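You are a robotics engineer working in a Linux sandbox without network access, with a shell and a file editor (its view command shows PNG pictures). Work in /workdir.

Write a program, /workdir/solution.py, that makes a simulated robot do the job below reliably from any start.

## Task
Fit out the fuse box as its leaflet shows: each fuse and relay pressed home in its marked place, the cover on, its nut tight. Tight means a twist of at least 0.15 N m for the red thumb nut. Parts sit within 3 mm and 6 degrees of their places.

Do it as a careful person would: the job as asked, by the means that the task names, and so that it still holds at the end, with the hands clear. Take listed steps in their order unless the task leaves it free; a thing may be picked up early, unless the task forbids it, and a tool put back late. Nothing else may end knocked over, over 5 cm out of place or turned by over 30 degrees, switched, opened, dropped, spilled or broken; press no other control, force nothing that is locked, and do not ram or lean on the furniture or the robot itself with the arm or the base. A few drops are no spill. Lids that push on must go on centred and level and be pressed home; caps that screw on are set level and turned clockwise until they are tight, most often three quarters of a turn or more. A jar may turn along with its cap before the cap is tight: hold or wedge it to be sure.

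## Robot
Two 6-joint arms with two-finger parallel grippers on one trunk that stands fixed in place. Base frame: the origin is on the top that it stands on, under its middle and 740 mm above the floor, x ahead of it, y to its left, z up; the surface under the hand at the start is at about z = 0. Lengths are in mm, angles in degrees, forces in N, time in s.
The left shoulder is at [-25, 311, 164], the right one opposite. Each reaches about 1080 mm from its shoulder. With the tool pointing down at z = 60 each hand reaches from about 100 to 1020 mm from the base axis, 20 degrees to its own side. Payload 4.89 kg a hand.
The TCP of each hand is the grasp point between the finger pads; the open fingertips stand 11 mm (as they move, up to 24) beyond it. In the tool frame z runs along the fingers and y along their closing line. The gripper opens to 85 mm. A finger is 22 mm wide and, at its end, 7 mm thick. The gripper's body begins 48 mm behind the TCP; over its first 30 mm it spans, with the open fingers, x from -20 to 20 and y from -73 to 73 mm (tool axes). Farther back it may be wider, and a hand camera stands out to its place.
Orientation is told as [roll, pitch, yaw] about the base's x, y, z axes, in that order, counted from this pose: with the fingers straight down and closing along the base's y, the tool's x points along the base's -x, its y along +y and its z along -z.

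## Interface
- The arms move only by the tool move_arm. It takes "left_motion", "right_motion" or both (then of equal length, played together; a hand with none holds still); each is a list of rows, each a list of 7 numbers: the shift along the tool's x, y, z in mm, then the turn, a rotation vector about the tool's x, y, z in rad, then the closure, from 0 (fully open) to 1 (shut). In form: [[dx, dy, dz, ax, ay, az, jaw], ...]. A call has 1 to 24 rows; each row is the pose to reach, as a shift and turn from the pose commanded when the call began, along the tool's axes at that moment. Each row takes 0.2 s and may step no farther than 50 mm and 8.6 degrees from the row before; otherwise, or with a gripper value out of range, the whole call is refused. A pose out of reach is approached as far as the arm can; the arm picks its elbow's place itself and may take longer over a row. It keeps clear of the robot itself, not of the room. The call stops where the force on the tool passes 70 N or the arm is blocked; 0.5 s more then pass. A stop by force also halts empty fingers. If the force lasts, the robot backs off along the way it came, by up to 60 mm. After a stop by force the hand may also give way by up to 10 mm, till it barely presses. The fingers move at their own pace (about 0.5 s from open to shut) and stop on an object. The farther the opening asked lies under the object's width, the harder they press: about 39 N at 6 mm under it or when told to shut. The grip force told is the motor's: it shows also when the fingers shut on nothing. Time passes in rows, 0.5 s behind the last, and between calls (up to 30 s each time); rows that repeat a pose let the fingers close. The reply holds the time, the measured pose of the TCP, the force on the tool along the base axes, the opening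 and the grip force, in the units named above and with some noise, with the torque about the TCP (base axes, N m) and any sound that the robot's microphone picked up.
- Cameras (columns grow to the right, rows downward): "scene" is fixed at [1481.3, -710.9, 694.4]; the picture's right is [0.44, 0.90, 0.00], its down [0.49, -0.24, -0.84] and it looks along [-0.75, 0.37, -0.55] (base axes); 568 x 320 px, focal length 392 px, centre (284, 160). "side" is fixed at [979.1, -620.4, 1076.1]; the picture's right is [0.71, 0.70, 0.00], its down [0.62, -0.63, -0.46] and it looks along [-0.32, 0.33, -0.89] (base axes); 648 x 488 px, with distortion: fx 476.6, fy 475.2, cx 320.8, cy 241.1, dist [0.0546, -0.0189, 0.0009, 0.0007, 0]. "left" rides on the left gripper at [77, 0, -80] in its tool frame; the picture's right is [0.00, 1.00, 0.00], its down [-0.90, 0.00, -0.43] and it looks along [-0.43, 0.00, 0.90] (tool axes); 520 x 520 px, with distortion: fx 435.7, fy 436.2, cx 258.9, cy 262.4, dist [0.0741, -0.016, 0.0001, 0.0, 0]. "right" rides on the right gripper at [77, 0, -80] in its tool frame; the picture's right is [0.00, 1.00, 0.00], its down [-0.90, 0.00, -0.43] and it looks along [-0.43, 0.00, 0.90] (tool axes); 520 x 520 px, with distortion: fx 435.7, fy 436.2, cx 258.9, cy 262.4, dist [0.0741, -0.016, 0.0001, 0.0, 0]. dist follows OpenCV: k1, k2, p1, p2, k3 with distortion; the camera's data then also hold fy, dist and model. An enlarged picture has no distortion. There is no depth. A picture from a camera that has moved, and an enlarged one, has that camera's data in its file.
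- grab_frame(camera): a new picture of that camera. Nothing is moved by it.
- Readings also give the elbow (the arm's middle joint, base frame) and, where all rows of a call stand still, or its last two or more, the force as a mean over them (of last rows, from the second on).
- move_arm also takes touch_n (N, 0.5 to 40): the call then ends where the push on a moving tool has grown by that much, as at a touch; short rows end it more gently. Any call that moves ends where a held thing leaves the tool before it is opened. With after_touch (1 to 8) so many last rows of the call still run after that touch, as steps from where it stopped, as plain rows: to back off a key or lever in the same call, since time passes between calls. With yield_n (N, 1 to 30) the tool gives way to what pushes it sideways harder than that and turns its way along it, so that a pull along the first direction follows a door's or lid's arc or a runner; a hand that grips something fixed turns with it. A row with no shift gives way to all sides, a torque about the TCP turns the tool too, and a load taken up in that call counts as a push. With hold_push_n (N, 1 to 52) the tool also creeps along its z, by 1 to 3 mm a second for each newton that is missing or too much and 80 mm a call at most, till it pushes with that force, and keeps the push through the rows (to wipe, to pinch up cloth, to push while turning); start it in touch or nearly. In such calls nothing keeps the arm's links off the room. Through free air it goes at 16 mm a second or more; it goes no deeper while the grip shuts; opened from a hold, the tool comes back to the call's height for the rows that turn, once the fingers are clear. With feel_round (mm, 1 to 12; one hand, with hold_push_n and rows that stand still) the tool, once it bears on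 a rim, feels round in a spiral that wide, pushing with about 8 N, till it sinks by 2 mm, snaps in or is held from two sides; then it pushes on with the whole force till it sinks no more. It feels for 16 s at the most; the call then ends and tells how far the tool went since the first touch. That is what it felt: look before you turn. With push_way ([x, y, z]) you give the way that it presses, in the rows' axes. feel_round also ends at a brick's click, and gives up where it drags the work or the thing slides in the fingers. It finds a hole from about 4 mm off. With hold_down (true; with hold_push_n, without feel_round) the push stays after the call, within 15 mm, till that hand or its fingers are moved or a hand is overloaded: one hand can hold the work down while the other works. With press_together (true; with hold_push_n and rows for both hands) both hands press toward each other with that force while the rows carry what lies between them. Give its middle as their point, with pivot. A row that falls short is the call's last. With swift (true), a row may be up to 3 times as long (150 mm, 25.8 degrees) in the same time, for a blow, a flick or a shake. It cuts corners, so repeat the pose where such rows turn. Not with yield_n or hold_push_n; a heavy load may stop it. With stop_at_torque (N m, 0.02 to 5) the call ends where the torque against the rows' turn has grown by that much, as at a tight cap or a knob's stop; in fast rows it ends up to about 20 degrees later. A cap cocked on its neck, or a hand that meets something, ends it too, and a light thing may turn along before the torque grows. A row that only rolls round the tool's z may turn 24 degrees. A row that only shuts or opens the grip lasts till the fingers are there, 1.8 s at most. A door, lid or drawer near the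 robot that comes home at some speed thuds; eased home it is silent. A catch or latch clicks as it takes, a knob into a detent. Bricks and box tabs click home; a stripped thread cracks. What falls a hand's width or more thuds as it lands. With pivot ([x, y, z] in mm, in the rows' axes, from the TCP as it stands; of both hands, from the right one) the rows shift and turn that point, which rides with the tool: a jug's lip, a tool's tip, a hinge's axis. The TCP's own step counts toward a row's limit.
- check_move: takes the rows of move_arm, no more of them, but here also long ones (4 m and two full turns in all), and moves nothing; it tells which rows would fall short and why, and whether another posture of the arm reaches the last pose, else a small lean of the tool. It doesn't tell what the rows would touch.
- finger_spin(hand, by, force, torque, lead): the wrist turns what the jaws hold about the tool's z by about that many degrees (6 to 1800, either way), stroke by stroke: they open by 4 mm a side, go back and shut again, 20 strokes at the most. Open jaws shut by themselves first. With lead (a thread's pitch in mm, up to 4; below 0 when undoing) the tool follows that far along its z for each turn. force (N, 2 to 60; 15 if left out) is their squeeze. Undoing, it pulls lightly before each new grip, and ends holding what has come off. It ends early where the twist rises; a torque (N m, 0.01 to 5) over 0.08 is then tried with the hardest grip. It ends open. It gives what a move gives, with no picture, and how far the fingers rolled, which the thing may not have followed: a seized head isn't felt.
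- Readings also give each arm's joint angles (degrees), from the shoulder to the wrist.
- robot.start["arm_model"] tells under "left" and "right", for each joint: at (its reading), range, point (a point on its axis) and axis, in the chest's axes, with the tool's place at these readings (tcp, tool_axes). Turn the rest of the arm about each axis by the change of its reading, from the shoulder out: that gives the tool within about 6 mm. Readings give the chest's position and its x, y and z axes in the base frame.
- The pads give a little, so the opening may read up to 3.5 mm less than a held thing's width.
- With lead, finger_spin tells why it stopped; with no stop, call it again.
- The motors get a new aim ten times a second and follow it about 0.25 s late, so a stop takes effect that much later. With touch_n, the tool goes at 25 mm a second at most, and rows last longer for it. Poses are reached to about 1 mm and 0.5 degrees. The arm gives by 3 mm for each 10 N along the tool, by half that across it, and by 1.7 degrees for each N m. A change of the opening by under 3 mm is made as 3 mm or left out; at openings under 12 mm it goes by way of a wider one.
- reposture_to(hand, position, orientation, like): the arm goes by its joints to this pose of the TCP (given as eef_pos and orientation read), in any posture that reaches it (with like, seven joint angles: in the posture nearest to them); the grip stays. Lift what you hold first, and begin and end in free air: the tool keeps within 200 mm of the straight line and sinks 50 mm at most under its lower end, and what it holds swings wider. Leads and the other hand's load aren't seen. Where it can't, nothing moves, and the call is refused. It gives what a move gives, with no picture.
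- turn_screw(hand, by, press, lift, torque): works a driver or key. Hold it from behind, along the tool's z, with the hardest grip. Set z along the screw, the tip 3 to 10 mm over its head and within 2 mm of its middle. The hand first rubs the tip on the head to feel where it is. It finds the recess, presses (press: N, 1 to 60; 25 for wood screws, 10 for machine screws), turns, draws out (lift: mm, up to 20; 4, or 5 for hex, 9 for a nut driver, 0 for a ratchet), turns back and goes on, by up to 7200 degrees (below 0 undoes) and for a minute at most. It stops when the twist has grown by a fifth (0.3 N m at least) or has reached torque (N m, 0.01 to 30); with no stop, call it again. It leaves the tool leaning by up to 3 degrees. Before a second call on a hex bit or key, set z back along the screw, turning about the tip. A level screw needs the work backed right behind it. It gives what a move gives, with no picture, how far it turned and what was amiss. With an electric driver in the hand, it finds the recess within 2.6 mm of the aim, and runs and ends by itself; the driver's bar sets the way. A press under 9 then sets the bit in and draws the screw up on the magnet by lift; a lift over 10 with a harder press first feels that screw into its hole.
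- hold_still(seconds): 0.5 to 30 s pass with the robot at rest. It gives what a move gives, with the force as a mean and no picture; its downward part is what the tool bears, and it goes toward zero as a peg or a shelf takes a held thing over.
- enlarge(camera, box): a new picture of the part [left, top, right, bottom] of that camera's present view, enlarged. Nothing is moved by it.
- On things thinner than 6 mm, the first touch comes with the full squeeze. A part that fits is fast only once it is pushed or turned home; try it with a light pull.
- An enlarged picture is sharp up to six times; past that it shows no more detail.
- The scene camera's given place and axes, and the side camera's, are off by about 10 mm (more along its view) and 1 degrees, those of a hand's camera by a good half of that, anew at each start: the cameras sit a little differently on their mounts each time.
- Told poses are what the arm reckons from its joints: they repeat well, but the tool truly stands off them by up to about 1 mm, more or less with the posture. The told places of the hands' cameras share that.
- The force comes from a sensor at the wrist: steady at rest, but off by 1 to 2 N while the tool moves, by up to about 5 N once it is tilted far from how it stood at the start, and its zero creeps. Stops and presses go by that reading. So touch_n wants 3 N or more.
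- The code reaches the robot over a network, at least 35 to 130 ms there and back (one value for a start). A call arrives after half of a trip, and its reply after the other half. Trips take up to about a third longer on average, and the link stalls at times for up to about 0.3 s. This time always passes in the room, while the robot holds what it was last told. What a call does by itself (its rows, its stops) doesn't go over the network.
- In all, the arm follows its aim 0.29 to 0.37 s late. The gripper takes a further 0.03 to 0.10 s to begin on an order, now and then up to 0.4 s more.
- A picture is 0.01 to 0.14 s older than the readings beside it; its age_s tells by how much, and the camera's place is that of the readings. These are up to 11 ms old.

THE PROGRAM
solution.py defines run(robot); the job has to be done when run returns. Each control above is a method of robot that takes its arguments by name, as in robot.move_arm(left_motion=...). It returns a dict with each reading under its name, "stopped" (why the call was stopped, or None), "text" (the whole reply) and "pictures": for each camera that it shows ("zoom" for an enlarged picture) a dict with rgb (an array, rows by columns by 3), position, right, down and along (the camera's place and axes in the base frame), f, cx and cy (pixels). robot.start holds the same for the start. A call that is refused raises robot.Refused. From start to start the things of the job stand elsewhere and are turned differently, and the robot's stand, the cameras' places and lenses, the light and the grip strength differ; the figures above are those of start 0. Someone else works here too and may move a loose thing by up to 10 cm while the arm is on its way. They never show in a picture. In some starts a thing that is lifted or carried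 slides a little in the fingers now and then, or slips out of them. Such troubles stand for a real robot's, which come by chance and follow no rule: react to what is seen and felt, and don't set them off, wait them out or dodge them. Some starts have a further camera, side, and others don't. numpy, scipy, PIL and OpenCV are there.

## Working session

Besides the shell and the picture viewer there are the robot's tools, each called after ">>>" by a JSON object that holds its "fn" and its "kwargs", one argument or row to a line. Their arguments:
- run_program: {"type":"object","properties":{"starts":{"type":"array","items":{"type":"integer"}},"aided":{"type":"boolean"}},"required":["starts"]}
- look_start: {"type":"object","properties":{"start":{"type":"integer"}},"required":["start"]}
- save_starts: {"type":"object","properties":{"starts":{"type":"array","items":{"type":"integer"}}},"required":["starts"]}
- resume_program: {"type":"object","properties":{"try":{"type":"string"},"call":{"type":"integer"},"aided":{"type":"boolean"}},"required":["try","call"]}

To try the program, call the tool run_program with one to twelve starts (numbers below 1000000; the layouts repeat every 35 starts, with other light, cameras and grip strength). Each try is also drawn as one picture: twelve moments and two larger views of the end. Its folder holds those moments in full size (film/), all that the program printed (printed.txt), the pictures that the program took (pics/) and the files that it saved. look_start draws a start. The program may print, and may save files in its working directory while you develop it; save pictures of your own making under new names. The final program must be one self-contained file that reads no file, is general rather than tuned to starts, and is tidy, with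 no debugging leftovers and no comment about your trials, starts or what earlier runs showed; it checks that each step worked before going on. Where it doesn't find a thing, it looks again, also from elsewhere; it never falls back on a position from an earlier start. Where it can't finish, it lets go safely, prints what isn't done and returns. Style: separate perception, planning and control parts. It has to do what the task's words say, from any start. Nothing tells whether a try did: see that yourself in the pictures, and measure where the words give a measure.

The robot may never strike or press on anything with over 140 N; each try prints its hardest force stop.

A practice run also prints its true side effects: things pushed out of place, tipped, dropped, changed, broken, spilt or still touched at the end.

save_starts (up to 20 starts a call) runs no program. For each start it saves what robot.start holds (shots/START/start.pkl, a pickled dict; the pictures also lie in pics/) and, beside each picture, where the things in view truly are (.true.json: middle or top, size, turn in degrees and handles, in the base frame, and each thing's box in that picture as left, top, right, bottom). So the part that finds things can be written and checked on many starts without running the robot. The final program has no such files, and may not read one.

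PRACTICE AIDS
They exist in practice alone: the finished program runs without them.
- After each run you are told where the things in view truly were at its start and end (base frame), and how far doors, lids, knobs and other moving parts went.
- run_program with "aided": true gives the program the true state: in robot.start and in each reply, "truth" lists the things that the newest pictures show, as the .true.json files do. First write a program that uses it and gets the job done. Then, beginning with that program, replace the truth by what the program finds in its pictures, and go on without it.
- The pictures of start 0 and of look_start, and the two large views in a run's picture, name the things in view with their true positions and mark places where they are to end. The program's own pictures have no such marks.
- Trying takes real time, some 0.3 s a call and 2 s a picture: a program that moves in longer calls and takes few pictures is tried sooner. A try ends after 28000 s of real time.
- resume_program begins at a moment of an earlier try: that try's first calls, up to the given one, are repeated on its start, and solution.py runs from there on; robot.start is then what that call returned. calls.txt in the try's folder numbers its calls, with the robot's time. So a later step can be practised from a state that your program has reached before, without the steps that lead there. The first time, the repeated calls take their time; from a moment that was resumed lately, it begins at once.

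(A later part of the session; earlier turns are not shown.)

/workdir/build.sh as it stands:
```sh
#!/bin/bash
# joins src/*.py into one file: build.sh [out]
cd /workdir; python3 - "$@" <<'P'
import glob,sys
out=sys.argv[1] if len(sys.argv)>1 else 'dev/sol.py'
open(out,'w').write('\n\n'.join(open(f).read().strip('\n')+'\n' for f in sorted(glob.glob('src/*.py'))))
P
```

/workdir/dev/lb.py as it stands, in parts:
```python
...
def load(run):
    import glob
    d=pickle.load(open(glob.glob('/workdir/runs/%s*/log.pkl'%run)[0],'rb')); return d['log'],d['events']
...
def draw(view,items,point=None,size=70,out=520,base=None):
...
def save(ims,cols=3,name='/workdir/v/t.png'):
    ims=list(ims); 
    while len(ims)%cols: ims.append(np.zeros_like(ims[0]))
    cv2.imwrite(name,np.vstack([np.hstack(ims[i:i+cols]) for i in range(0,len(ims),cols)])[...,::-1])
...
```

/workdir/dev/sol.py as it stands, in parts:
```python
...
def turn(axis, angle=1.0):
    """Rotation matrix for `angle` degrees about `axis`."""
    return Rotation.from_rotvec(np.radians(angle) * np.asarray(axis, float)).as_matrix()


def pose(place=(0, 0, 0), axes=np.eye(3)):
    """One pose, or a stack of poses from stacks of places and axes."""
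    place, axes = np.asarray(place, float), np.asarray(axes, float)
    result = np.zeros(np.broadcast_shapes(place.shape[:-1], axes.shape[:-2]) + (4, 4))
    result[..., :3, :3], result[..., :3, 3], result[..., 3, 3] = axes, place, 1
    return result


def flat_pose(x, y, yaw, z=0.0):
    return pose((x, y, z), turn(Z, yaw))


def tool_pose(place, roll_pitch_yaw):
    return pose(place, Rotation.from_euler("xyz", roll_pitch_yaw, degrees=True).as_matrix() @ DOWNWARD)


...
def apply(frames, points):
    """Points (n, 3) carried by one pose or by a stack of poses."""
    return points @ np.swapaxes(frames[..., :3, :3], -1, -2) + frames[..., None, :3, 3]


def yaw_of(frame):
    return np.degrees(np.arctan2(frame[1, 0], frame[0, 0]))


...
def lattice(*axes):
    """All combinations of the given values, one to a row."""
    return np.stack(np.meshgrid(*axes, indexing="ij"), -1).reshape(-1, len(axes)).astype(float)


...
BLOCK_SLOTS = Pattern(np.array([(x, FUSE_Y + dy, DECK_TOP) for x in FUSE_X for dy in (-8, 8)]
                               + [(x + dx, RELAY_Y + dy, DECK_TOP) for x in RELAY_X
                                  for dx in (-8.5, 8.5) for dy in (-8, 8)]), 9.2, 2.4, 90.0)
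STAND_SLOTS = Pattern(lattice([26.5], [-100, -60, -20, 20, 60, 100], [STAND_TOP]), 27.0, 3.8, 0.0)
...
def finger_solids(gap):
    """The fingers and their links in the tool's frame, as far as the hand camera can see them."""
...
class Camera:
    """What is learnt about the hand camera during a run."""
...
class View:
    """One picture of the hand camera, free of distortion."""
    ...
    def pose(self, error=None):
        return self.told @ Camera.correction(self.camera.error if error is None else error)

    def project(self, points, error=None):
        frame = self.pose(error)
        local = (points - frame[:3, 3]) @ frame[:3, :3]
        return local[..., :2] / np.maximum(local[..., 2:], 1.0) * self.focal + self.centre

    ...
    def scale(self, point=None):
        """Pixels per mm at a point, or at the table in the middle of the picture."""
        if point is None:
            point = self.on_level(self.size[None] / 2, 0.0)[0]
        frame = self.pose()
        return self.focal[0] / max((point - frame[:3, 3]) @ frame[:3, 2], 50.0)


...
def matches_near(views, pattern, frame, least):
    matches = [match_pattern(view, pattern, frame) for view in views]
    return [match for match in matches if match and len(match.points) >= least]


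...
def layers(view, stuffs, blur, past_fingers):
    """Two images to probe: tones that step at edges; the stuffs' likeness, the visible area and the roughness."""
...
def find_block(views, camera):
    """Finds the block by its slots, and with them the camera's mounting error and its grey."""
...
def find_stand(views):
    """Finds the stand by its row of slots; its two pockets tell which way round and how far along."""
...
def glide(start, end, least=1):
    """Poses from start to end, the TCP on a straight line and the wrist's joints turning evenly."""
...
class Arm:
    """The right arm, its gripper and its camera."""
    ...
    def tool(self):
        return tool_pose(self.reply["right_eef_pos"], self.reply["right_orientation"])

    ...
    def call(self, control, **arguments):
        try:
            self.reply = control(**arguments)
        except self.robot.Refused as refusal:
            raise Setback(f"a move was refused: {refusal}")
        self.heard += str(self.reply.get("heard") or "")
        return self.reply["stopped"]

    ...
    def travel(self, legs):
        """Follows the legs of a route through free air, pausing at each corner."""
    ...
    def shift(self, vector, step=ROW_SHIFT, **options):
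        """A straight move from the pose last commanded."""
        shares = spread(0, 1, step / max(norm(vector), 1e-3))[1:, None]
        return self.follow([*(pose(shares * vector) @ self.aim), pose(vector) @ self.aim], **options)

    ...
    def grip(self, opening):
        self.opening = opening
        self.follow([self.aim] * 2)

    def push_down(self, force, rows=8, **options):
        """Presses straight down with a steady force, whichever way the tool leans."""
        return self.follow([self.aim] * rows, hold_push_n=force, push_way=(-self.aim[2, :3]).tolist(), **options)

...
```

View /workdir/v/t.png

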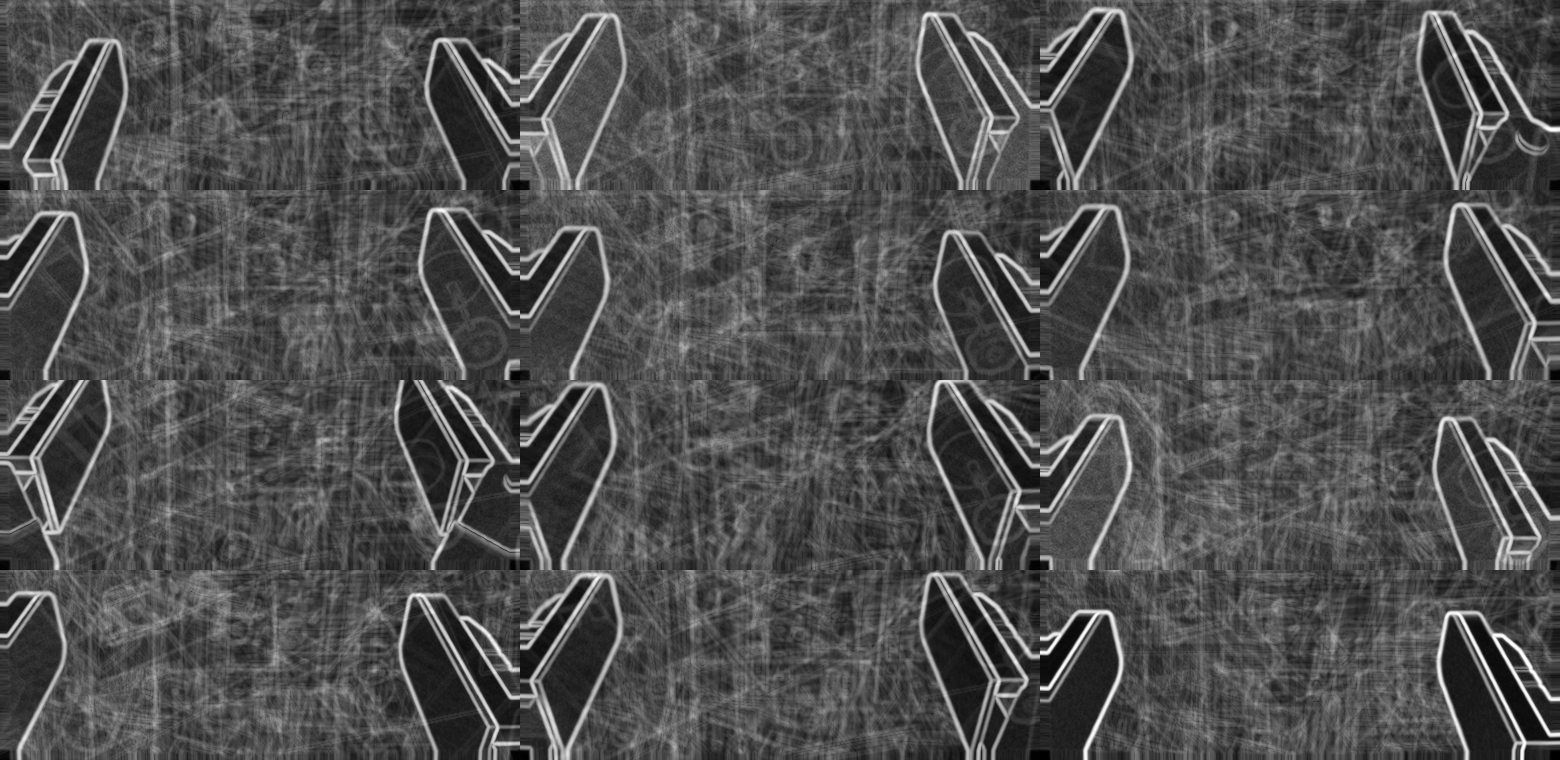

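```bash
cd /workdir; cat > dev/q8.py <<'EOF'
exec(open('/workdir/dev/lb.py').read())
def model(gap,tip,w,g,rub,back):
    out=[]
    for s in(-1,1):
        y=gap/2+g
        out+=[(-w,s*y,tip-d,0) for d in np.arange(4,30,2.)]
        out+=[(x,s*y,tip,1) for x in np.arange(-7,8,2.)]
        out+=[(w,s*(y+d),tip,2) for d in np.arange(1,6,.5)]
        out+=[(w,s*(y+rub),tip-d,3) for d in np.arange(3,30,2.)]
        out+=[(w,s*(y+back),tip-d,4) for d in np.arange(3,30,2.)]
        out+=[(w,s*(y+d),tip-37.5,5) for d in np.arange(2,6,.5)]
    return np.array(out)
def sets():
    for s in [35,36,37,38,39,40,41,42,43,44,46]:
        d=pickle.load(open(f'/workdir/runs/008_start{s}/log.pkl','rb')); yield s,[(l['pic'],pose(l['p'],l['R']),l['gap']) for l in d['log'][:10]]
    for r in('017_start0',):
        log,_=load(r); yield r,[(l['pic'],l['tool'],l['gap']) for l in log[:11]]
from scipy.optimize import minimize
from scipy.ndimage import map_coordinates
S=[]
for s,L in sets():
    cam=Camera(); V=[View(*l,cam) for l in L]; b=find_block(V,cam); st=find_stand(V)
    E=np.mean([(lambda g:g/(g+.15))(np.hypot(*norm(np.gradient(layers(w,('neutral',),.7,True)[0],axis=(0,1)),axis=-1))) for w in V],0)
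    for w in V: w.cache={}
    S.append((s,cam,V,b,st,np.float32(E)))
def score(E,v,err,M):
    px=v.project(apply(v.tool,M[:,:3]),err); ok=(abs(px-v.size/2)<v.size/2-6).all(1)
    return map_coordinates(E,px[ok,::-1].T,order=1).mean()
def fitcam(S1,M):
    s,cam,V,b,st,E=S1; v=V[0]; err=cam.error.copy()
    for blur,step in((2.5,1.),(1.2,.4),(.6,.15)):
        Eb=cv2.GaussianBlur(E,(0,0),blur); T=lattice(*[np.arange(-4,5)*step]*3)
        sc=[score(Eb,v,err+np.r_[t,0,0,0],M) for t in T]; err[:3]+=T[np.argmax(sc)]
    r=minimize(lambda t:-score(Eb,v,err+np.r_[t,0,0,0],M),np.zeros(3),method='Nelder-Mead',options=dict(initial_simplex=np.r_[np.zeros((1,3)),np.eye(3)*.2],xatol=.01)); err[:3]+=r.x
    return err,-r.fun
P=np.array([11,0,1.6,7.5])
for it in range(2):
    F=[fitcam(s,model(s[2][0].gap,10.5,*P)) for s in S]
    Eb=[cv2.GaussianBlur(s[5],(0,0),.8) for s in S]
    for k in range(6):
        o=np.arange(-1.5,1.51,.1); 
        def sc(d):
            t=0
            for s,f,E in zip(S,F,Eb):
                M=model(s[2][0].gap,10.5,*P); M=M[M[:,3]==k]; M[:,2 if k in(2,5) else 1]+=d*(1 if k in(2,5) else np.sign(M[:,1]))
                x=score(E,s[2][0],f[0],M); t+=x if x==x else 0
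            return t
        print('edge',k,'best offset %.1f'%o[np.argmax([sc(d) for d in o])],end='; ')
    print(); break
pickle.dump([(s[0],s[1].error,f[0]) for s,f in zip(S,F)],open('dev/fing.pkl','wb'))
for s1,f in zip(S,F):
    s,cam,V,b,st,E=s1; v=V[0]; M=apply(v.tool,model(v.gap,10.5,*P)[::6,:3]); px=v.project(M,f[0])
    B=matches_near(V,BLOCK_SLOTS,b,8); T=matches_near(V,STAND_SLOTS,st,3)
    def res(x):
        fb=flat_pose(*x[6:10]); fs=flat_pose(*x[10:14])
        return np.concatenate([(v.project(M,x[:6])-px).ravel()]+[(m.view.project(apply(F_,m.points),x[:6])-m.pixels).ravel()/m.view.scale()*w for F_,ms,w in((fb,B,1),(fs,T,.3)) for m in ms])
    r=least_squares(res,np.r_[f[0],b[:2,3],yaw_of(b),0,st[:2,3],yaw_of(st),0],loss='soft_l1',f_scale=.3,x_scale='jac'); x=r.x
    print(s,'%.2f'%f[1],'finger-block',f[0][:3]-cam.error[:3],'rot',x[3:6]-cam.error[3:],'dz block %.1f stand %.1f'%(x[9],x[13]),'rms %.2f'%np.sqrt(np.mean(r.fun**2)))
EOF
python3 dev/q8.py 2>&1 | grep -v -i warn
```

```text
  return map_coordinates(E,px[ok,::-1].T,order=1).mean()
  ret = ret.dtype.type(ret / rcount)
edge 0 best offset 0.3; edge 1 best offset -0.9; edge 2 best offset -0.1; edge 3 best offset 0.2; edge 4 best offset -0.5; edge 5 best offset -0.1; 
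35 0.40 finger-block [ 1.49 -1.84  1.3 ] rot [-0.22 -0.27  0.02] dz block -1.9 stand -0.9 rms 0.23
36 0.41 finger-block [-0.5  -3.44  1.64] rot [-0.45  0.1   0.07] dz block -2.5 stand -2.0 rms 0.23
37 0.42 finger-block [-1.48 -2.47  1.72] rot [-0.28  0.28  0.06] dz block -2.2 stand -2.3 rms 0.25
38 0.42 finger-block [ 0.12 -2.42 -0.33] rot [-0.44 -0.04  0.06] dz block -0.2 stand 0.4 rms 0.27
39 0.38 finger-block [ 1.11 -1.95  0.01] rot [-0.32 -0.22  0.03] dz block -0.7 stand -0.3 rms 0.25
40 0.40 finger-block [-0.63 -2.33  2.17] rot [-0.22  0.14  0.  ] dz block -2.8 stand -2.8 rms 0.22
41 0.39 finger-block [ 0.31 -3.    1.28] rot [-0.42 -0.06  0.04] dz block -1.9 stand -1.1 rms 0.23
42 0.40 finger-block [ 1.36 -0.83  1.63] rot [-0.01 -0.24 -0.05] dz block -2.1 stand -1.8 rms 0.24
43 0.42 finger-block [-2.62 -1.06  1.31] rot [-0.04  0.53  0.04] dz block -1.9 stand -2.2 rms 0.34
44 0.39 finger-block [-0.52 -3.75  1.7 ] rot [-0.5   0.1   0.05] dz block -2.4 stand -2.3 rms 0.30
46 0.40 finger-block [-0.08 -3.81  2.24] rot [-0.47  0.03  0.06] dz block -3.1 stand -2.3 rms 0.26
017_start0 0.44 finger-block [ 0.63 -1.71  0.32] rot [-0.23 -0.19  0.07] dz block -1.1 stand 0.2 rms 0.39
```

```bash
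cd /workdir; python3 - <<'EOF'
s=open('dev/q8.py').read()
s=s.replace("P=np.array([11,0,1.6,7.5])","""O=np.array([[0,.3,0],[0,-.7,0],[0,0,0],[0,.2,0],[0,-.5,0],[0,0,0]])+(0,0,-1.8)
_m=model
def model(*a):
    M=_m(*a); d=O[M[:,3].astype(int)].copy(); d[:,1]*=np.sign(M[:,1]); M[:,:3]+=d; return M
P=np.array([11,0,1.6,7.5])""")
s=s.replace("for it in range(2):","for it in range(3):").replace("        print('edge',k,'best offset %.1f'%o[np.argmax([sc(d) for d in o])],end='; ')\n    print(); break",
"""        O[k,2 if k in(2,5) else 1]+=o[np.argmax([sc(d) for d in o])]
    D=np.mean([f[0][:3]-s[1].error[:3] for s,f in zip(S,F)],0); T=D[1]*np.array([-.9,0,-.43])+D[2]*np.array([-.43,0,.9]); print(D,T); 
    if it<2: O-=T
    print(O.T)""")
open('dev/q8.py','w').write(s)
EOF
python3 dev/q8.py 2>&1 | grep -v -i -E "warn|return|ret ="
```

```text
[-0.1  -1.91  0.1 ] [1.67 0.   0.91]
[[-1.67 -1.67 -1.67 -1.67 -1.67 -1.67]
 [ 0.3  -1.    0.    0.2  -0.4   0.  ]
 [-2.71 -2.71 -2.91 -2.71 -2.71 -2.91]]
[-0.1   0.01 -0.02] [ 0.01  0.   -0.02]
[[-1.68 -1.68 -1.68 -1.68 -1.68 -1.68]
 [ 0.3  -1.    0.    0.2  -0.4   0.  ]
 [-2.69 -2.69 -2.89 -2.69 -2.69 -2.99]]
[-0.1   0.01 -0.02] [-0.    0.   -0.02]
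[[-1.68 -1.68 -1.68 -1.68 -1.68 -1.68]
 [ 0.3  -1.    0.    0.2  -0.4   0.  ]
 [-2.69 -2.69 -2.89 -2.69 -2.69 -2.99]]
35 0.47 finger-block [ 1.56  0.87 -0.37] rot [ 0.12 -0.3  -0.02] dz block 0.3 stand 1.2 rms 0.27
36 0.49 finger-block [-0.51 -0.69 -0.13] rot [-0.12  0.1   0.02] dz block -0.2 stand 0.4 rms 0.19
37 0.49 finger-block [-1.55  0.26  0.01] rot [0.05 0.29 0.01] dz block 0.1 stand -0.1 rms 0.22
38 0.50 finger-block [ 0.13 -0.9  -0.17] rot [-0.16 -0.03  0.02] dz block -0.1 stand 0.1 rms 0.17
39 0.47 finger-block [ 1.12 -0.28  0.08] rot [-0.03 -0.21  0.01] dz block -0.5 stand -0.4 rms 0.22
40 0.49 finger-block [-0.7   0.39  0.35] rot [ 0.1   0.15 -0.01] dz block -0.4 stand -0.4 rms 0.16
41 0.47 finger-block [ 0.28 -0.45  0.04] rot [-0.07 -0.05  0.01] dz block -0.2 stand 0.5 rms 0.17
42 0.49 finger-block [ 1.31  1.9  -0.35] rot [ 0.3  -0.27 -0.04] dz block 0.6 stand 1.1 rms 0.26
43 0.51 finger-block [-2.69  1.65 -0.39] rot [0.3  0.53 0.02] dz block 0.3 stand 0.1 rms 0.34
44 0.50 finger-block [-0.62 -1.12 -0.52] rot [-0.23  0.1   0.02] dz block 0.4 stand 0.5 rms 0.23
46 0.48 finger-block [-0.12 -1.06  0.36] rot [-0.14  0.02  0.02] dz block -0.7 stand 0.1 rms 0.17
017_start0 0.60 finger-block [ 0.59 -0.44  0.85] rot [ 0.02 -0.12  0.02] dz block -1.2 stand -0.4 rms 0.27
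```

```bash
cd /workdir; cat > dev/e10.py <<'EOF'

import pickle
def run(robot):
    arm=Arm(robot); L=[]
    arm.shift(max(330-arm.tool[2,3],1)*Z)
    for z in (300,170):
        for yaw in (-135,-90,-45,0,45,90,135)[::1 if z==300 else -1]:
            t=tool_pose((780,-300,z),(0,0,yaw)); arm.travel([glide(arm.aim,t)])
            if z==300: pass
            L.append((robot.grab_frame(camera='right')['pictures']['right'],arm.tool,arm.gap))
    for g in (60,37,17,0):
        arm.grip(g); L.append((robot.grab_frame(camera='right')['pictures']['right'],arm.tool,arm.gap))
    pickle.dump(L,open('cal.pkl','wb'))
EOF
./build.sh; cat dev/sol.py dev/e10.py > solution.py
```

```text
(no output)
```

>>> {"fn": "run_program", "kwargs": {
  "starts": [0,43],
  "aided": true
}}

```text
start 0: the program ran to its end; ended at 42 s after 37 calls; force stops 0; side effects: none; picture: runs/018_start0/film.png
truly, at the start (base frame, mm): fuse block middle [856.0, -236.0, 47.0], turned 4.0 degrees; clear fuse cover middle [1066.0, -268.0, 34.0], turned 83.0 degrees; large yellow fuse middle [503.0, -317.0, 4.0], turned -162.0 degrees; large green fuse middle [686.0, -455.0, 4.0], turned -6.0 degrees; large orange fuse middle [807.0, -448.0, 4.0], turned 119.0 degrees; large red fuse middle [562.0, -429.0, 4.0], turned 11.0 degrees; large blue fuse middle [486.0, -423.0, 4.0], turned 154.0 degrees; large white fuse middle [874.0, -419.0, 4.0], turned 102.0 degrees; black relay middle [564.0, -216.0, 14.0], turned -90.0 degrees; grey relay middle [736.0, -441.0, 14.0], turned 80.0 degrees; red thumb nut middle [1000.0, -430.0, 8.0], turned 145.0 degrees; model water can middle [325.0, -403.0, 25.0], turned -90.0 degrees; mushroom vent middle [325.0, -351.0, 20.0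], turned -90.0 degrees; model chimney middle [325.0, -299.0, 30.0], turned -90.0 degrees; bow board middle [255.0, -403.0, 32.0], turned -90.0 degrees; model boat leaflet middle [519.0, 30.0, 133.0], turned -90.0 degrees
truly, at the end (base frame, mm): fuse block middle [856.0, -236.0, 47.0], turned 4.0 degrees; clear fuse cover middle [1066.0, -268.0, 34.0], turned 83.0 degrees; large yellow fuse middle [503.0, -317.0, 4.0], turned -162.0 degrees; large green fuse middle [686.0, -455.0, 4.0], turned -6.0 degrees; large orange fuse middle [807.0, -448.0, 4.0], turned 119.0 degrees; large red fuse middle [562.0, -429.0, 4.0], turned 11.0 degrees; large blue fuse middle [486.0, -423.0, 4.0], turned 154.0 degrees; large white fuse middle [874.0, -419.0, 4.0], turned 102.0 degrees; black relay middle [564.0, -216.0, 14.0], turned -90.0 degrees; grey relay middle [736.0, -441.0, 14.0], turned 80.0 degrees; red thumb nut middle [1000.0, -430.0, 8.0], turned 145.0 degrees; fuse stand middle [648.0, -315.0, 9.0], turned 0.0 degrees; model boat leaflet middle [519.0, 30.0, 133.0], turned -90.0 degrees; fuse box leaflet middle [911.0, -38.0, 133.0], turned 1.0 degrees; cabin roof middle [372.0, 30.0, 21.0], turned -90.0 degrees; roof rest middle [372.0, 30.0, 6.0], turned -90.0 degrees

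start 43: the program ran to its end; ended at 41 s after 37 calls; force stops 0; side effects: none; picture: runs/018_start43/film.png
truly, at the start (base frame, mm): fuse block middle [864.0, -282.0, 47.0], turned -1.0 degrees; clear fuse cover middle [1081.0, -298.0, 34.0], turned 85.0 degrees; large yellow fuse middle [745.0, -498.0, 4.0], turned 45.0 degrees; large green fuse middle [1004.0, -451.0, 4.0], turned -73.0 degrees; large orange fuse middle [484.0, -419.0, 4.0], turned 33.0 degrees; large red fuse middle [485.0, -306.0, 4.0], turned -135.0 degrees; large blue fuse middle [553.0, -357.0, 4.0], turned 58.0 degrees; large white fuse middle [556.0, -297.0, 4.0], turned 14.0 degrees; black relay middle [825.0, -408.0, 14.0], turned 30.0 degrees; grey relay middle [692.0, -209.0, 14.0], turned 161.0 degrees; red thumb nut middle [878.0, -468.0, 8.0], turned 174.0 degrees; model boat leaflet middle [519.0, -20.0, 133.0], turned -90.0 degrees; model water can middle [325.0, -453.0, 25.0], turned -90.0 degrees; cabin roof middle [372.0, -20.0, 21.0], turned -90.0 degrees; bow board middle [255.0, -453.0, 32.0], turned -90.0 degrees; model chimney middle [325.0, -349.0, 30.0], turned -90.0 degrees
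truly, at the end (base frame, mm): fuse block middle [864.0, -282.0, 47.0], turned -1.0 degrees; clear fuse cover middle [1081.0, -298.0, 34.0], turned 85.0 degrees; large yellow fuse middle [745.0, -498.0, 4.0], turned 45.0 degrees; large green fuse middle [1004.0, -451.0, 4.0], turned -73.0 degrees; large orange fuse middle [484.0, -419.0, 4.0], turned 33.0 degrees; large red fuse middle [485.0, -306.0, 4.0], turned -135.0 degrees; large blue fuse middle [553.0, -357.0, 4.0], turned 58.0 degrees; large white fuse middle [556.0, -297.0, 4.0], turned 14.0 degrees; black relay middle [825.0, -408.0, 14.0], turned 30.0 degrees; grey relay middle [692.0, -209.0, 14.0], turned 161.0 degrees; red thumb nut middle [878.0, -468.0, 8.0], turned 174.0 degrees; fuse stand middle [648.0, -365.0, 9.0], turned 0.0 degrees; fuse box leaflet middle [870.0, -81.0, 133.0], turned 0.0 degrees; model boat leaflet middle [519.0, -20.0, 133.0], turned -90.0 degrees; cabin roof middle [372.0, -20.0, 21.0], turned -90.0 degrees; roof rest middle [372.0, -20.0, 6.0], turned -90.0 degrees
```

```bash
cd /workdir; cat > dev/q9.py <<'EOF'
exec(open('/workdir/dev/lb.py').read())
F={str(s):(a,b) for s,a,b in pickle.load(open('dev/fing.pkl','rb'))}
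ims=[]
for s,key in((0,'017_start0'),(43,'43')):
    L=pickle.load(open(f'runs/018_start{s}/cal.pkl','rb')); cam=Camera(); V=[View(*l,cam) for l in L]
    b=find_block(V[:14],cam); st=find_stand(V[:14]); B=matches_near(V[:14],BLOCK_SLOTS,b,8); T=matches_near(V[:14],STAND_SLOTS,st,3); print(len(B),len(T))
    def res(x):
        W=pose(x[12:15]*0,turn(np.r_[x[12:14],0])); fb=flat_pose(*x[6:9]); fs=flat_pose(*x[9:12],x[14]); C=pose((780,-300,34))
        return np.concatenate([(m.view.project(apply(C@W@inv(C)@F_,m.points),x[:6])-m.pixels).ravel()/m.view.scale()*w for F_,ms,w in((fb,B,1),(fs,T,.5)) for m in ms])
    r=least_squares(res,np.r_[cam.error,b[:2,3],yaw_of(b),st[:2,3],yaw_of(st),0,0,0],loss='soft_l1',f_scale=.3,x_scale='jac'); x=r.x
    print(s,'roll cal',x[:6],'tilt',x[12:],'rms',np.sqrt(np.mean(r.fun**2)),x[6:12]); print('  block-only',F[key][0],'finger',F[key][1]); cam.error=x[:6]
    for v in (V[7],V[15],V[17]): ims.append(draw(v,[([o._replace(frame=v.tool@o.frame) for o in finger_solids(v.gap)[::4]],(0,255,0))],apply(v.tool,np.array([[5,v.gap/2*(v.gap>50),0.]]))[0],size=75))
save(ims)
EOF
python3 dev/q9.py
```

```text
14 10
0 roll cal [ 5.44 -3.69 -0.57  0.18 -0.11  0.27] tilt [-0.    0.14 -0.07] rms 0.14291160033169967 [ 857.26 -238.13    3.26  648.   -315.06   -0.5 ]
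  block-only [ 5.45 -4.55 -0.51  0.05 -0.   -0.28] finger [ 6.04 -4.99  0.33  0.05 -0.   -0.28]
14 9
43 roll cal [ 0.65 -3.7  -4.62  0.53  1.08 -3.05] tilt [ 0.05  0.1  -0.12] rms 0.14760415532796906 [ 862.14 -275.67    2.43  650.54 -370.42    3.05]
  block-only [ 6.57 -4.34 -4.69  0.42 -0.44 -0.31] finger [ 3.88 -2.69 -5.08  0.42 -0.44 -0.31]
```

View /workdir/v/t.png

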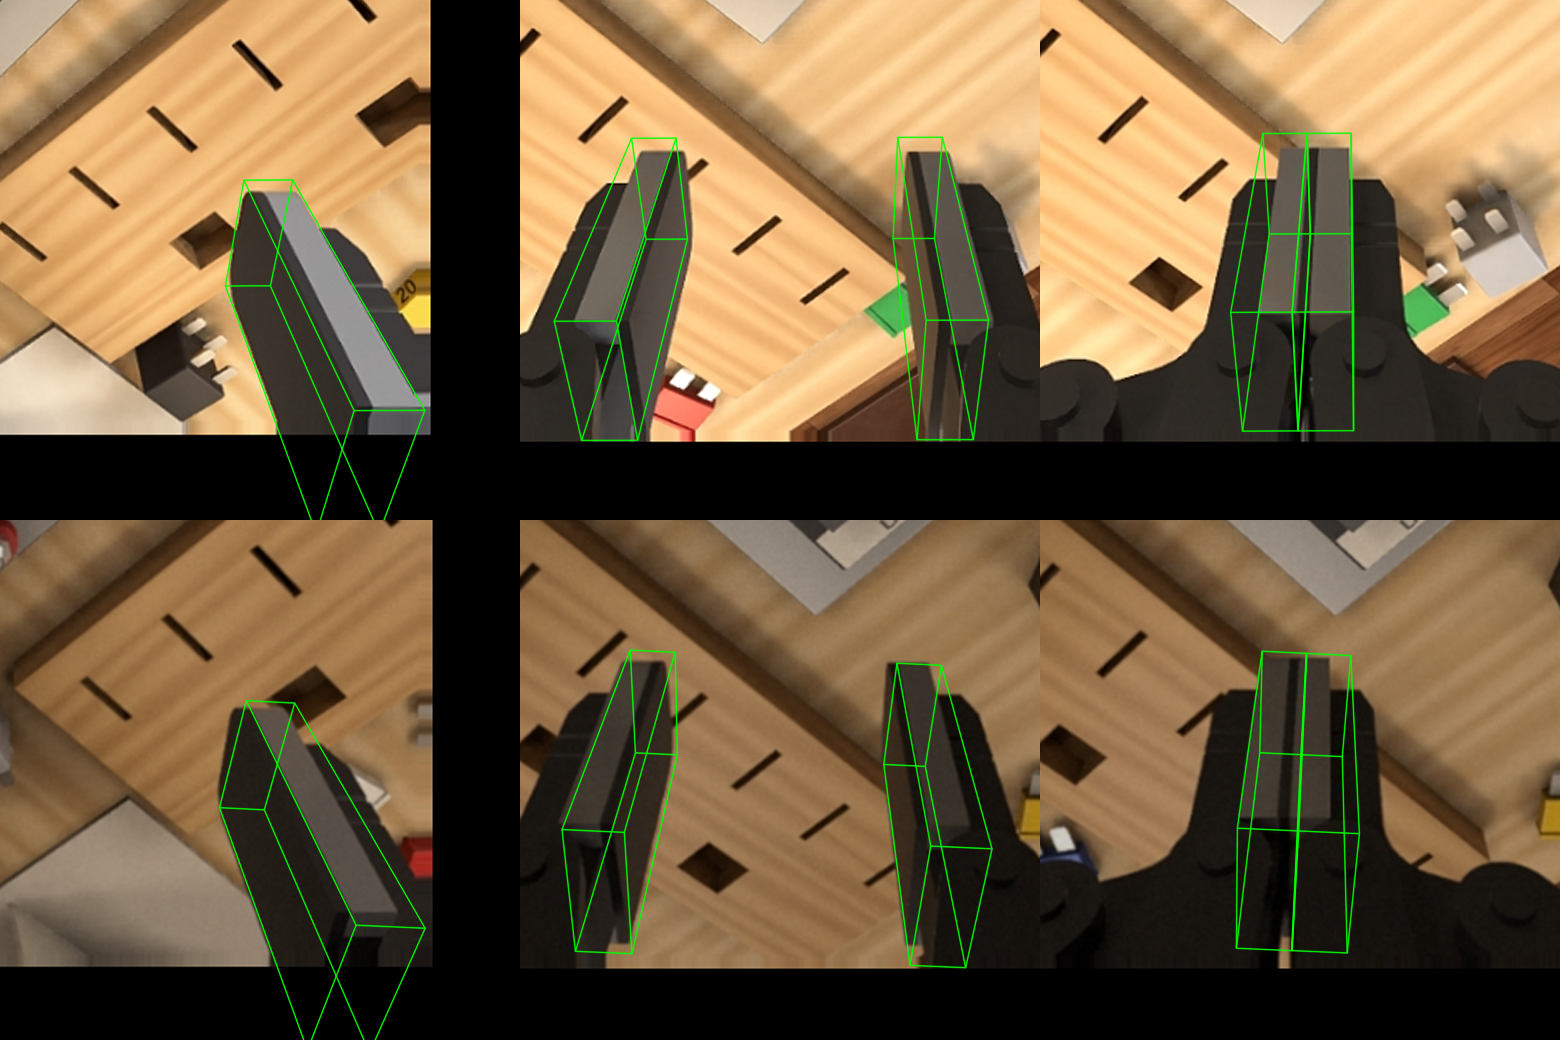

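```bash
cd /workdir
sed -n '489,535p' runs/017_start0/calls.txt | cut -c1-150 | grep -E "^ *(49[0-9]|52[5-9]|53)" ; grep -E "#49[23] |#469|#11[0-9] " runs/017_start0/trace.txt | cut -c100-400; grep -E "hold_push" runs/017_start1/trace.txt | head -3 | cut -c1-400
cat > dev/e11.py <<'EOF'

def run(robot):
    arm=Arm(robot); np.set_printoptions(suppress=True,precision=1)
    def show(tag):
        r=robot.grab_frame(camera='right'); t=[t for t in r['truth'] if 'nut' in t['name']]
        print(tag,arm.tool[:3,3],round(yaw_of(arm.tool)),arm.gap,arm.force,t and (t[0]['centre'],t[0]['yaw'],t[0]['tilt']),(arm.reply['stopped'] or '')[-70:],arm.reply.get('heard'),arm.reply.get('fingers rolled'),arm.reply.get('the right tool went since the first touch'))
    arm.opening=0; show('start')
    arm.push_down(6,feel_round=3); show('feel')
    for by in (90,180,360,720):
        arm.call(robot.finger_spin,hand='right',by=by,force=20,torque=.22,lead=1.0); show('spin%d'%by)
    print(arm.reply['text'][:500])
EOF
cat dev/sol.py dev/e11.py > solution.py
```

```text
490 846.9 s move_arm
491 848.9 s move_arm
492 854.5 s move_arm
493 856.8 s move_arm
494 858.9 s move_arm
495 860.4 s move_arm
496 861.5 s move_arm
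497 868.1 s move_arm
498 873.8 s move_arm
499 873.8 s grab_frame
525 912.9 s grab_frame
526 914.9 s move_arm
527 916.1 s move_arm
528 917.4 s move_arm
529 918.7 s move_arm
530 921.0 s move_arm
531 1001.7 s finger_spin
532 1003.2 s move_arm
533 1004.7 s move_arm
534 1005.8 s move_arm
535 1009.1 s move_arm
9  

  
, -0.1, 2.9] gap 28.1 it sank and bears again, or is held from two sides; the commanded pose {'the right tool went since the first touch': [-1.3, -0.1, -11.1], 'heard': 'snap'}
0.1, -0.1, 0.9] gap 34.8 it sank and bears again, or is held from two sides; the commanded pose {'the right tool went since the first touch': [-2.4, 3.0, -29.0]}
gap 34.8  
    #89 move_a {'hold_push_n': 24, 'feel_round': 4} [789.4, -245.9, 75.4] [-0.3, 0.2, 91.0] F [-0.3, 0.0, 9.4] gap 9.2  {'the right tool went since the first touch': [0.4, 0.6, -0.7]}
    #96 move_a {'hold_push_n': 24, 'feel_round': 4} [789.0, -247.6, 74.8] [-0.2, 0.0, 90.6] F [1.6, 1.9, 6.6] gap 9.2  {'the right tool went since the first touch': [-0.1, -1.4, -0.7]}
    #123 move_a {'hold_push_n': 24, 'feel_round': 4} [789.7, -246.1, 75.3] [0.1, 0.6, 90.8] F [-2.1, 0.9, 6.9] gap 9.2  {'the right tool went since the first touch': [0.9, 0.6, -0.7]}
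```

>>> {"fn": "resume_program", "kwargs": {
  "try": "017_start0",
  "call": 530,
  "aided": true
}}

```text
start 0: the program ran to its end; ended at 1026 s after 11 calls; force stops 0; side effects: none; picture: runs/019_start0/film.png
truly, at the start (base frame, mm): fuse block middle [856.0, -236.0, 47.0], turned 4.0 degrees; clear fuse cover middle [1066.0, -268.0, 34.0], turned 83.0 degrees; large yellow fuse middle [503.0, -317.0, 4.0], turned -162.0 degrees; large green fuse middle [686.0, -455.0, 4.0], turned -6.0 degrees; large orange fuse middle [807.0, -448.0, 4.0], turned 119.0 degrees; large red fuse middle [562.0, -429.0, 4.0], turned 11.0 degrees; large blue fuse middle [486.0, -423.0, 4.0], turned 154.0 degrees; large white fuse middle [874.0, -419.0, 4.0], turned 102.0 degrees; black relay middle [564.0, -216.0, 14.0], turned -90.0 degrees; grey relay middle [736.0, -441.0, 14.0], turned 80.0 degrees; red thumb nut middle [1000.0, -430.0, 8.0], turned 145.0 degrees; model water can middle [325.0, -403.0, 25.0], turned -90.0 degrees; mushroom vent middle [325.0, -351.0, 20.0], turned -90.0 degrees; model chimney middle [325.0, -299.0, 30.0], turned -90.0 degrees; bow board middle [255.0, -403.0, 32.0], turned -90.0 degrees; model boat leaflet middle [519.0, 30.0, 133.0], turned -90.0 degrees
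truly, at the end (base frame, mm): fuse block middle [855.0, -236.0, 47.0], turned 4.0 degrees; clear fuse cover middle [856.0, -237.0, 48.0], turned 4.0 degrees; large yellow fuse middle [790.0, -265.0, 39.0], turned 4.0 degrees; large green fuse middle [817.0, -263.0, 39.0], turned -176.0 degrees; large orange fuse middle [843.0, -261.0, 39.0], turned -176.0 degrees; large red fuse middle [870.0, -260.0, 39.0], turned -176.0 degrees; large blue fuse middle [897.0, -258.0, 39.0], turned 4.0 degrees; large white fuse middle [924.0, -256.0, 39.0], turned 4.0 degrees; black relay middle [814.0, -217.0, 42.0], turned 4.0 degrees; grey relay middle [894.0, -212.0, 42.0], turned -176.0 degrees; red thumb nut middle [855.0, -236.0, 91.0], turned -109.0 degrees; fuse box leaflet middle [911.0, -38.0, 133.0], turned 1.0 degrees; fuse stand middle [649.0, -316.0, 9.0], turned 0.0 degrees; model boat leaflet middle [519.0, 30.0, 133.0], turned -90.0 degrees; diesel filter leaflet middle [890.0, 181.0, 133.0], turned 180.0 degrees; red cabin middle [340.0, 330.0, 21.0], turned -90.0 degrees
start [ 857.6 -237.4  120.1] 169 28.1 [1.9 0.1 1. ] ([855.0, -237.0, 99.0], 166.0, 1) ommanded pose now lies on the row's line, as far along as the tool got None None None
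feel [ 857.9 -236.7  115.5] 169 28.1 [ 0.7 -1.2  1.8] ([856.0, -236.0, 94.0], 166.0, 0)  or is held from two sides; the commanded pose is now the measured one None None [0.1, 0.1, 0.0]
spin90 [ 855.3 -238.7  114. ] 79 41.6 [ 1.2 -0.2  1.1] ([856.0, -236.0, 94.0], 75.0, 0)  None 90.0 None
spin180 [ 855.5 -237.2  114.1] 79 41.6 [ 1.1 -0.2  0.4] ([856.0, -236.0, 94.0], -106.0, 0)  None 180.0 None
spin360 [ 854.7 -237.1  113.3] 79 41.6 [ 0.7 -0.9  0.8] ([856.0, -236.0, 93.0], -106.0, 0)  None 360.0 None
spin720 [ 854.8 -237.5  111.6] 79 41.6 [ 1.  -0.4  0.8] ([855.0, -236.0, 91.0], -109.0, 0)  None 720.0 None
t: 1026.1
left_eef_pos: [387.9, 232.3, 437.9]
left_orientation: [0.0, 0.0, 0.0]
left_wrist_force: [-0.3, 1.0, 0.3]
left_mean force: [-0.12, 1.19, 0.37]
left_moment: [-0.16, -0.04, -0.01]
left_finger_gap: 85.3
left_finger_force: 0.0
left_joint angles: [9.0, -16.9, 0.0, 90.7, 73.8, 90.0, 9.0]
left_elbow: [-63.0, 432.0, 571.0]
right_eef_pos: [854.8, -237.5, 111.6]
right_orientation: [-0.8, 0.7, -101.1]
right_wrist_force: [1.0, -0.4, 0.8]
right_mean force: [1.04, -0.3, 0.67]
right_moment: [0.06, 0.1
```

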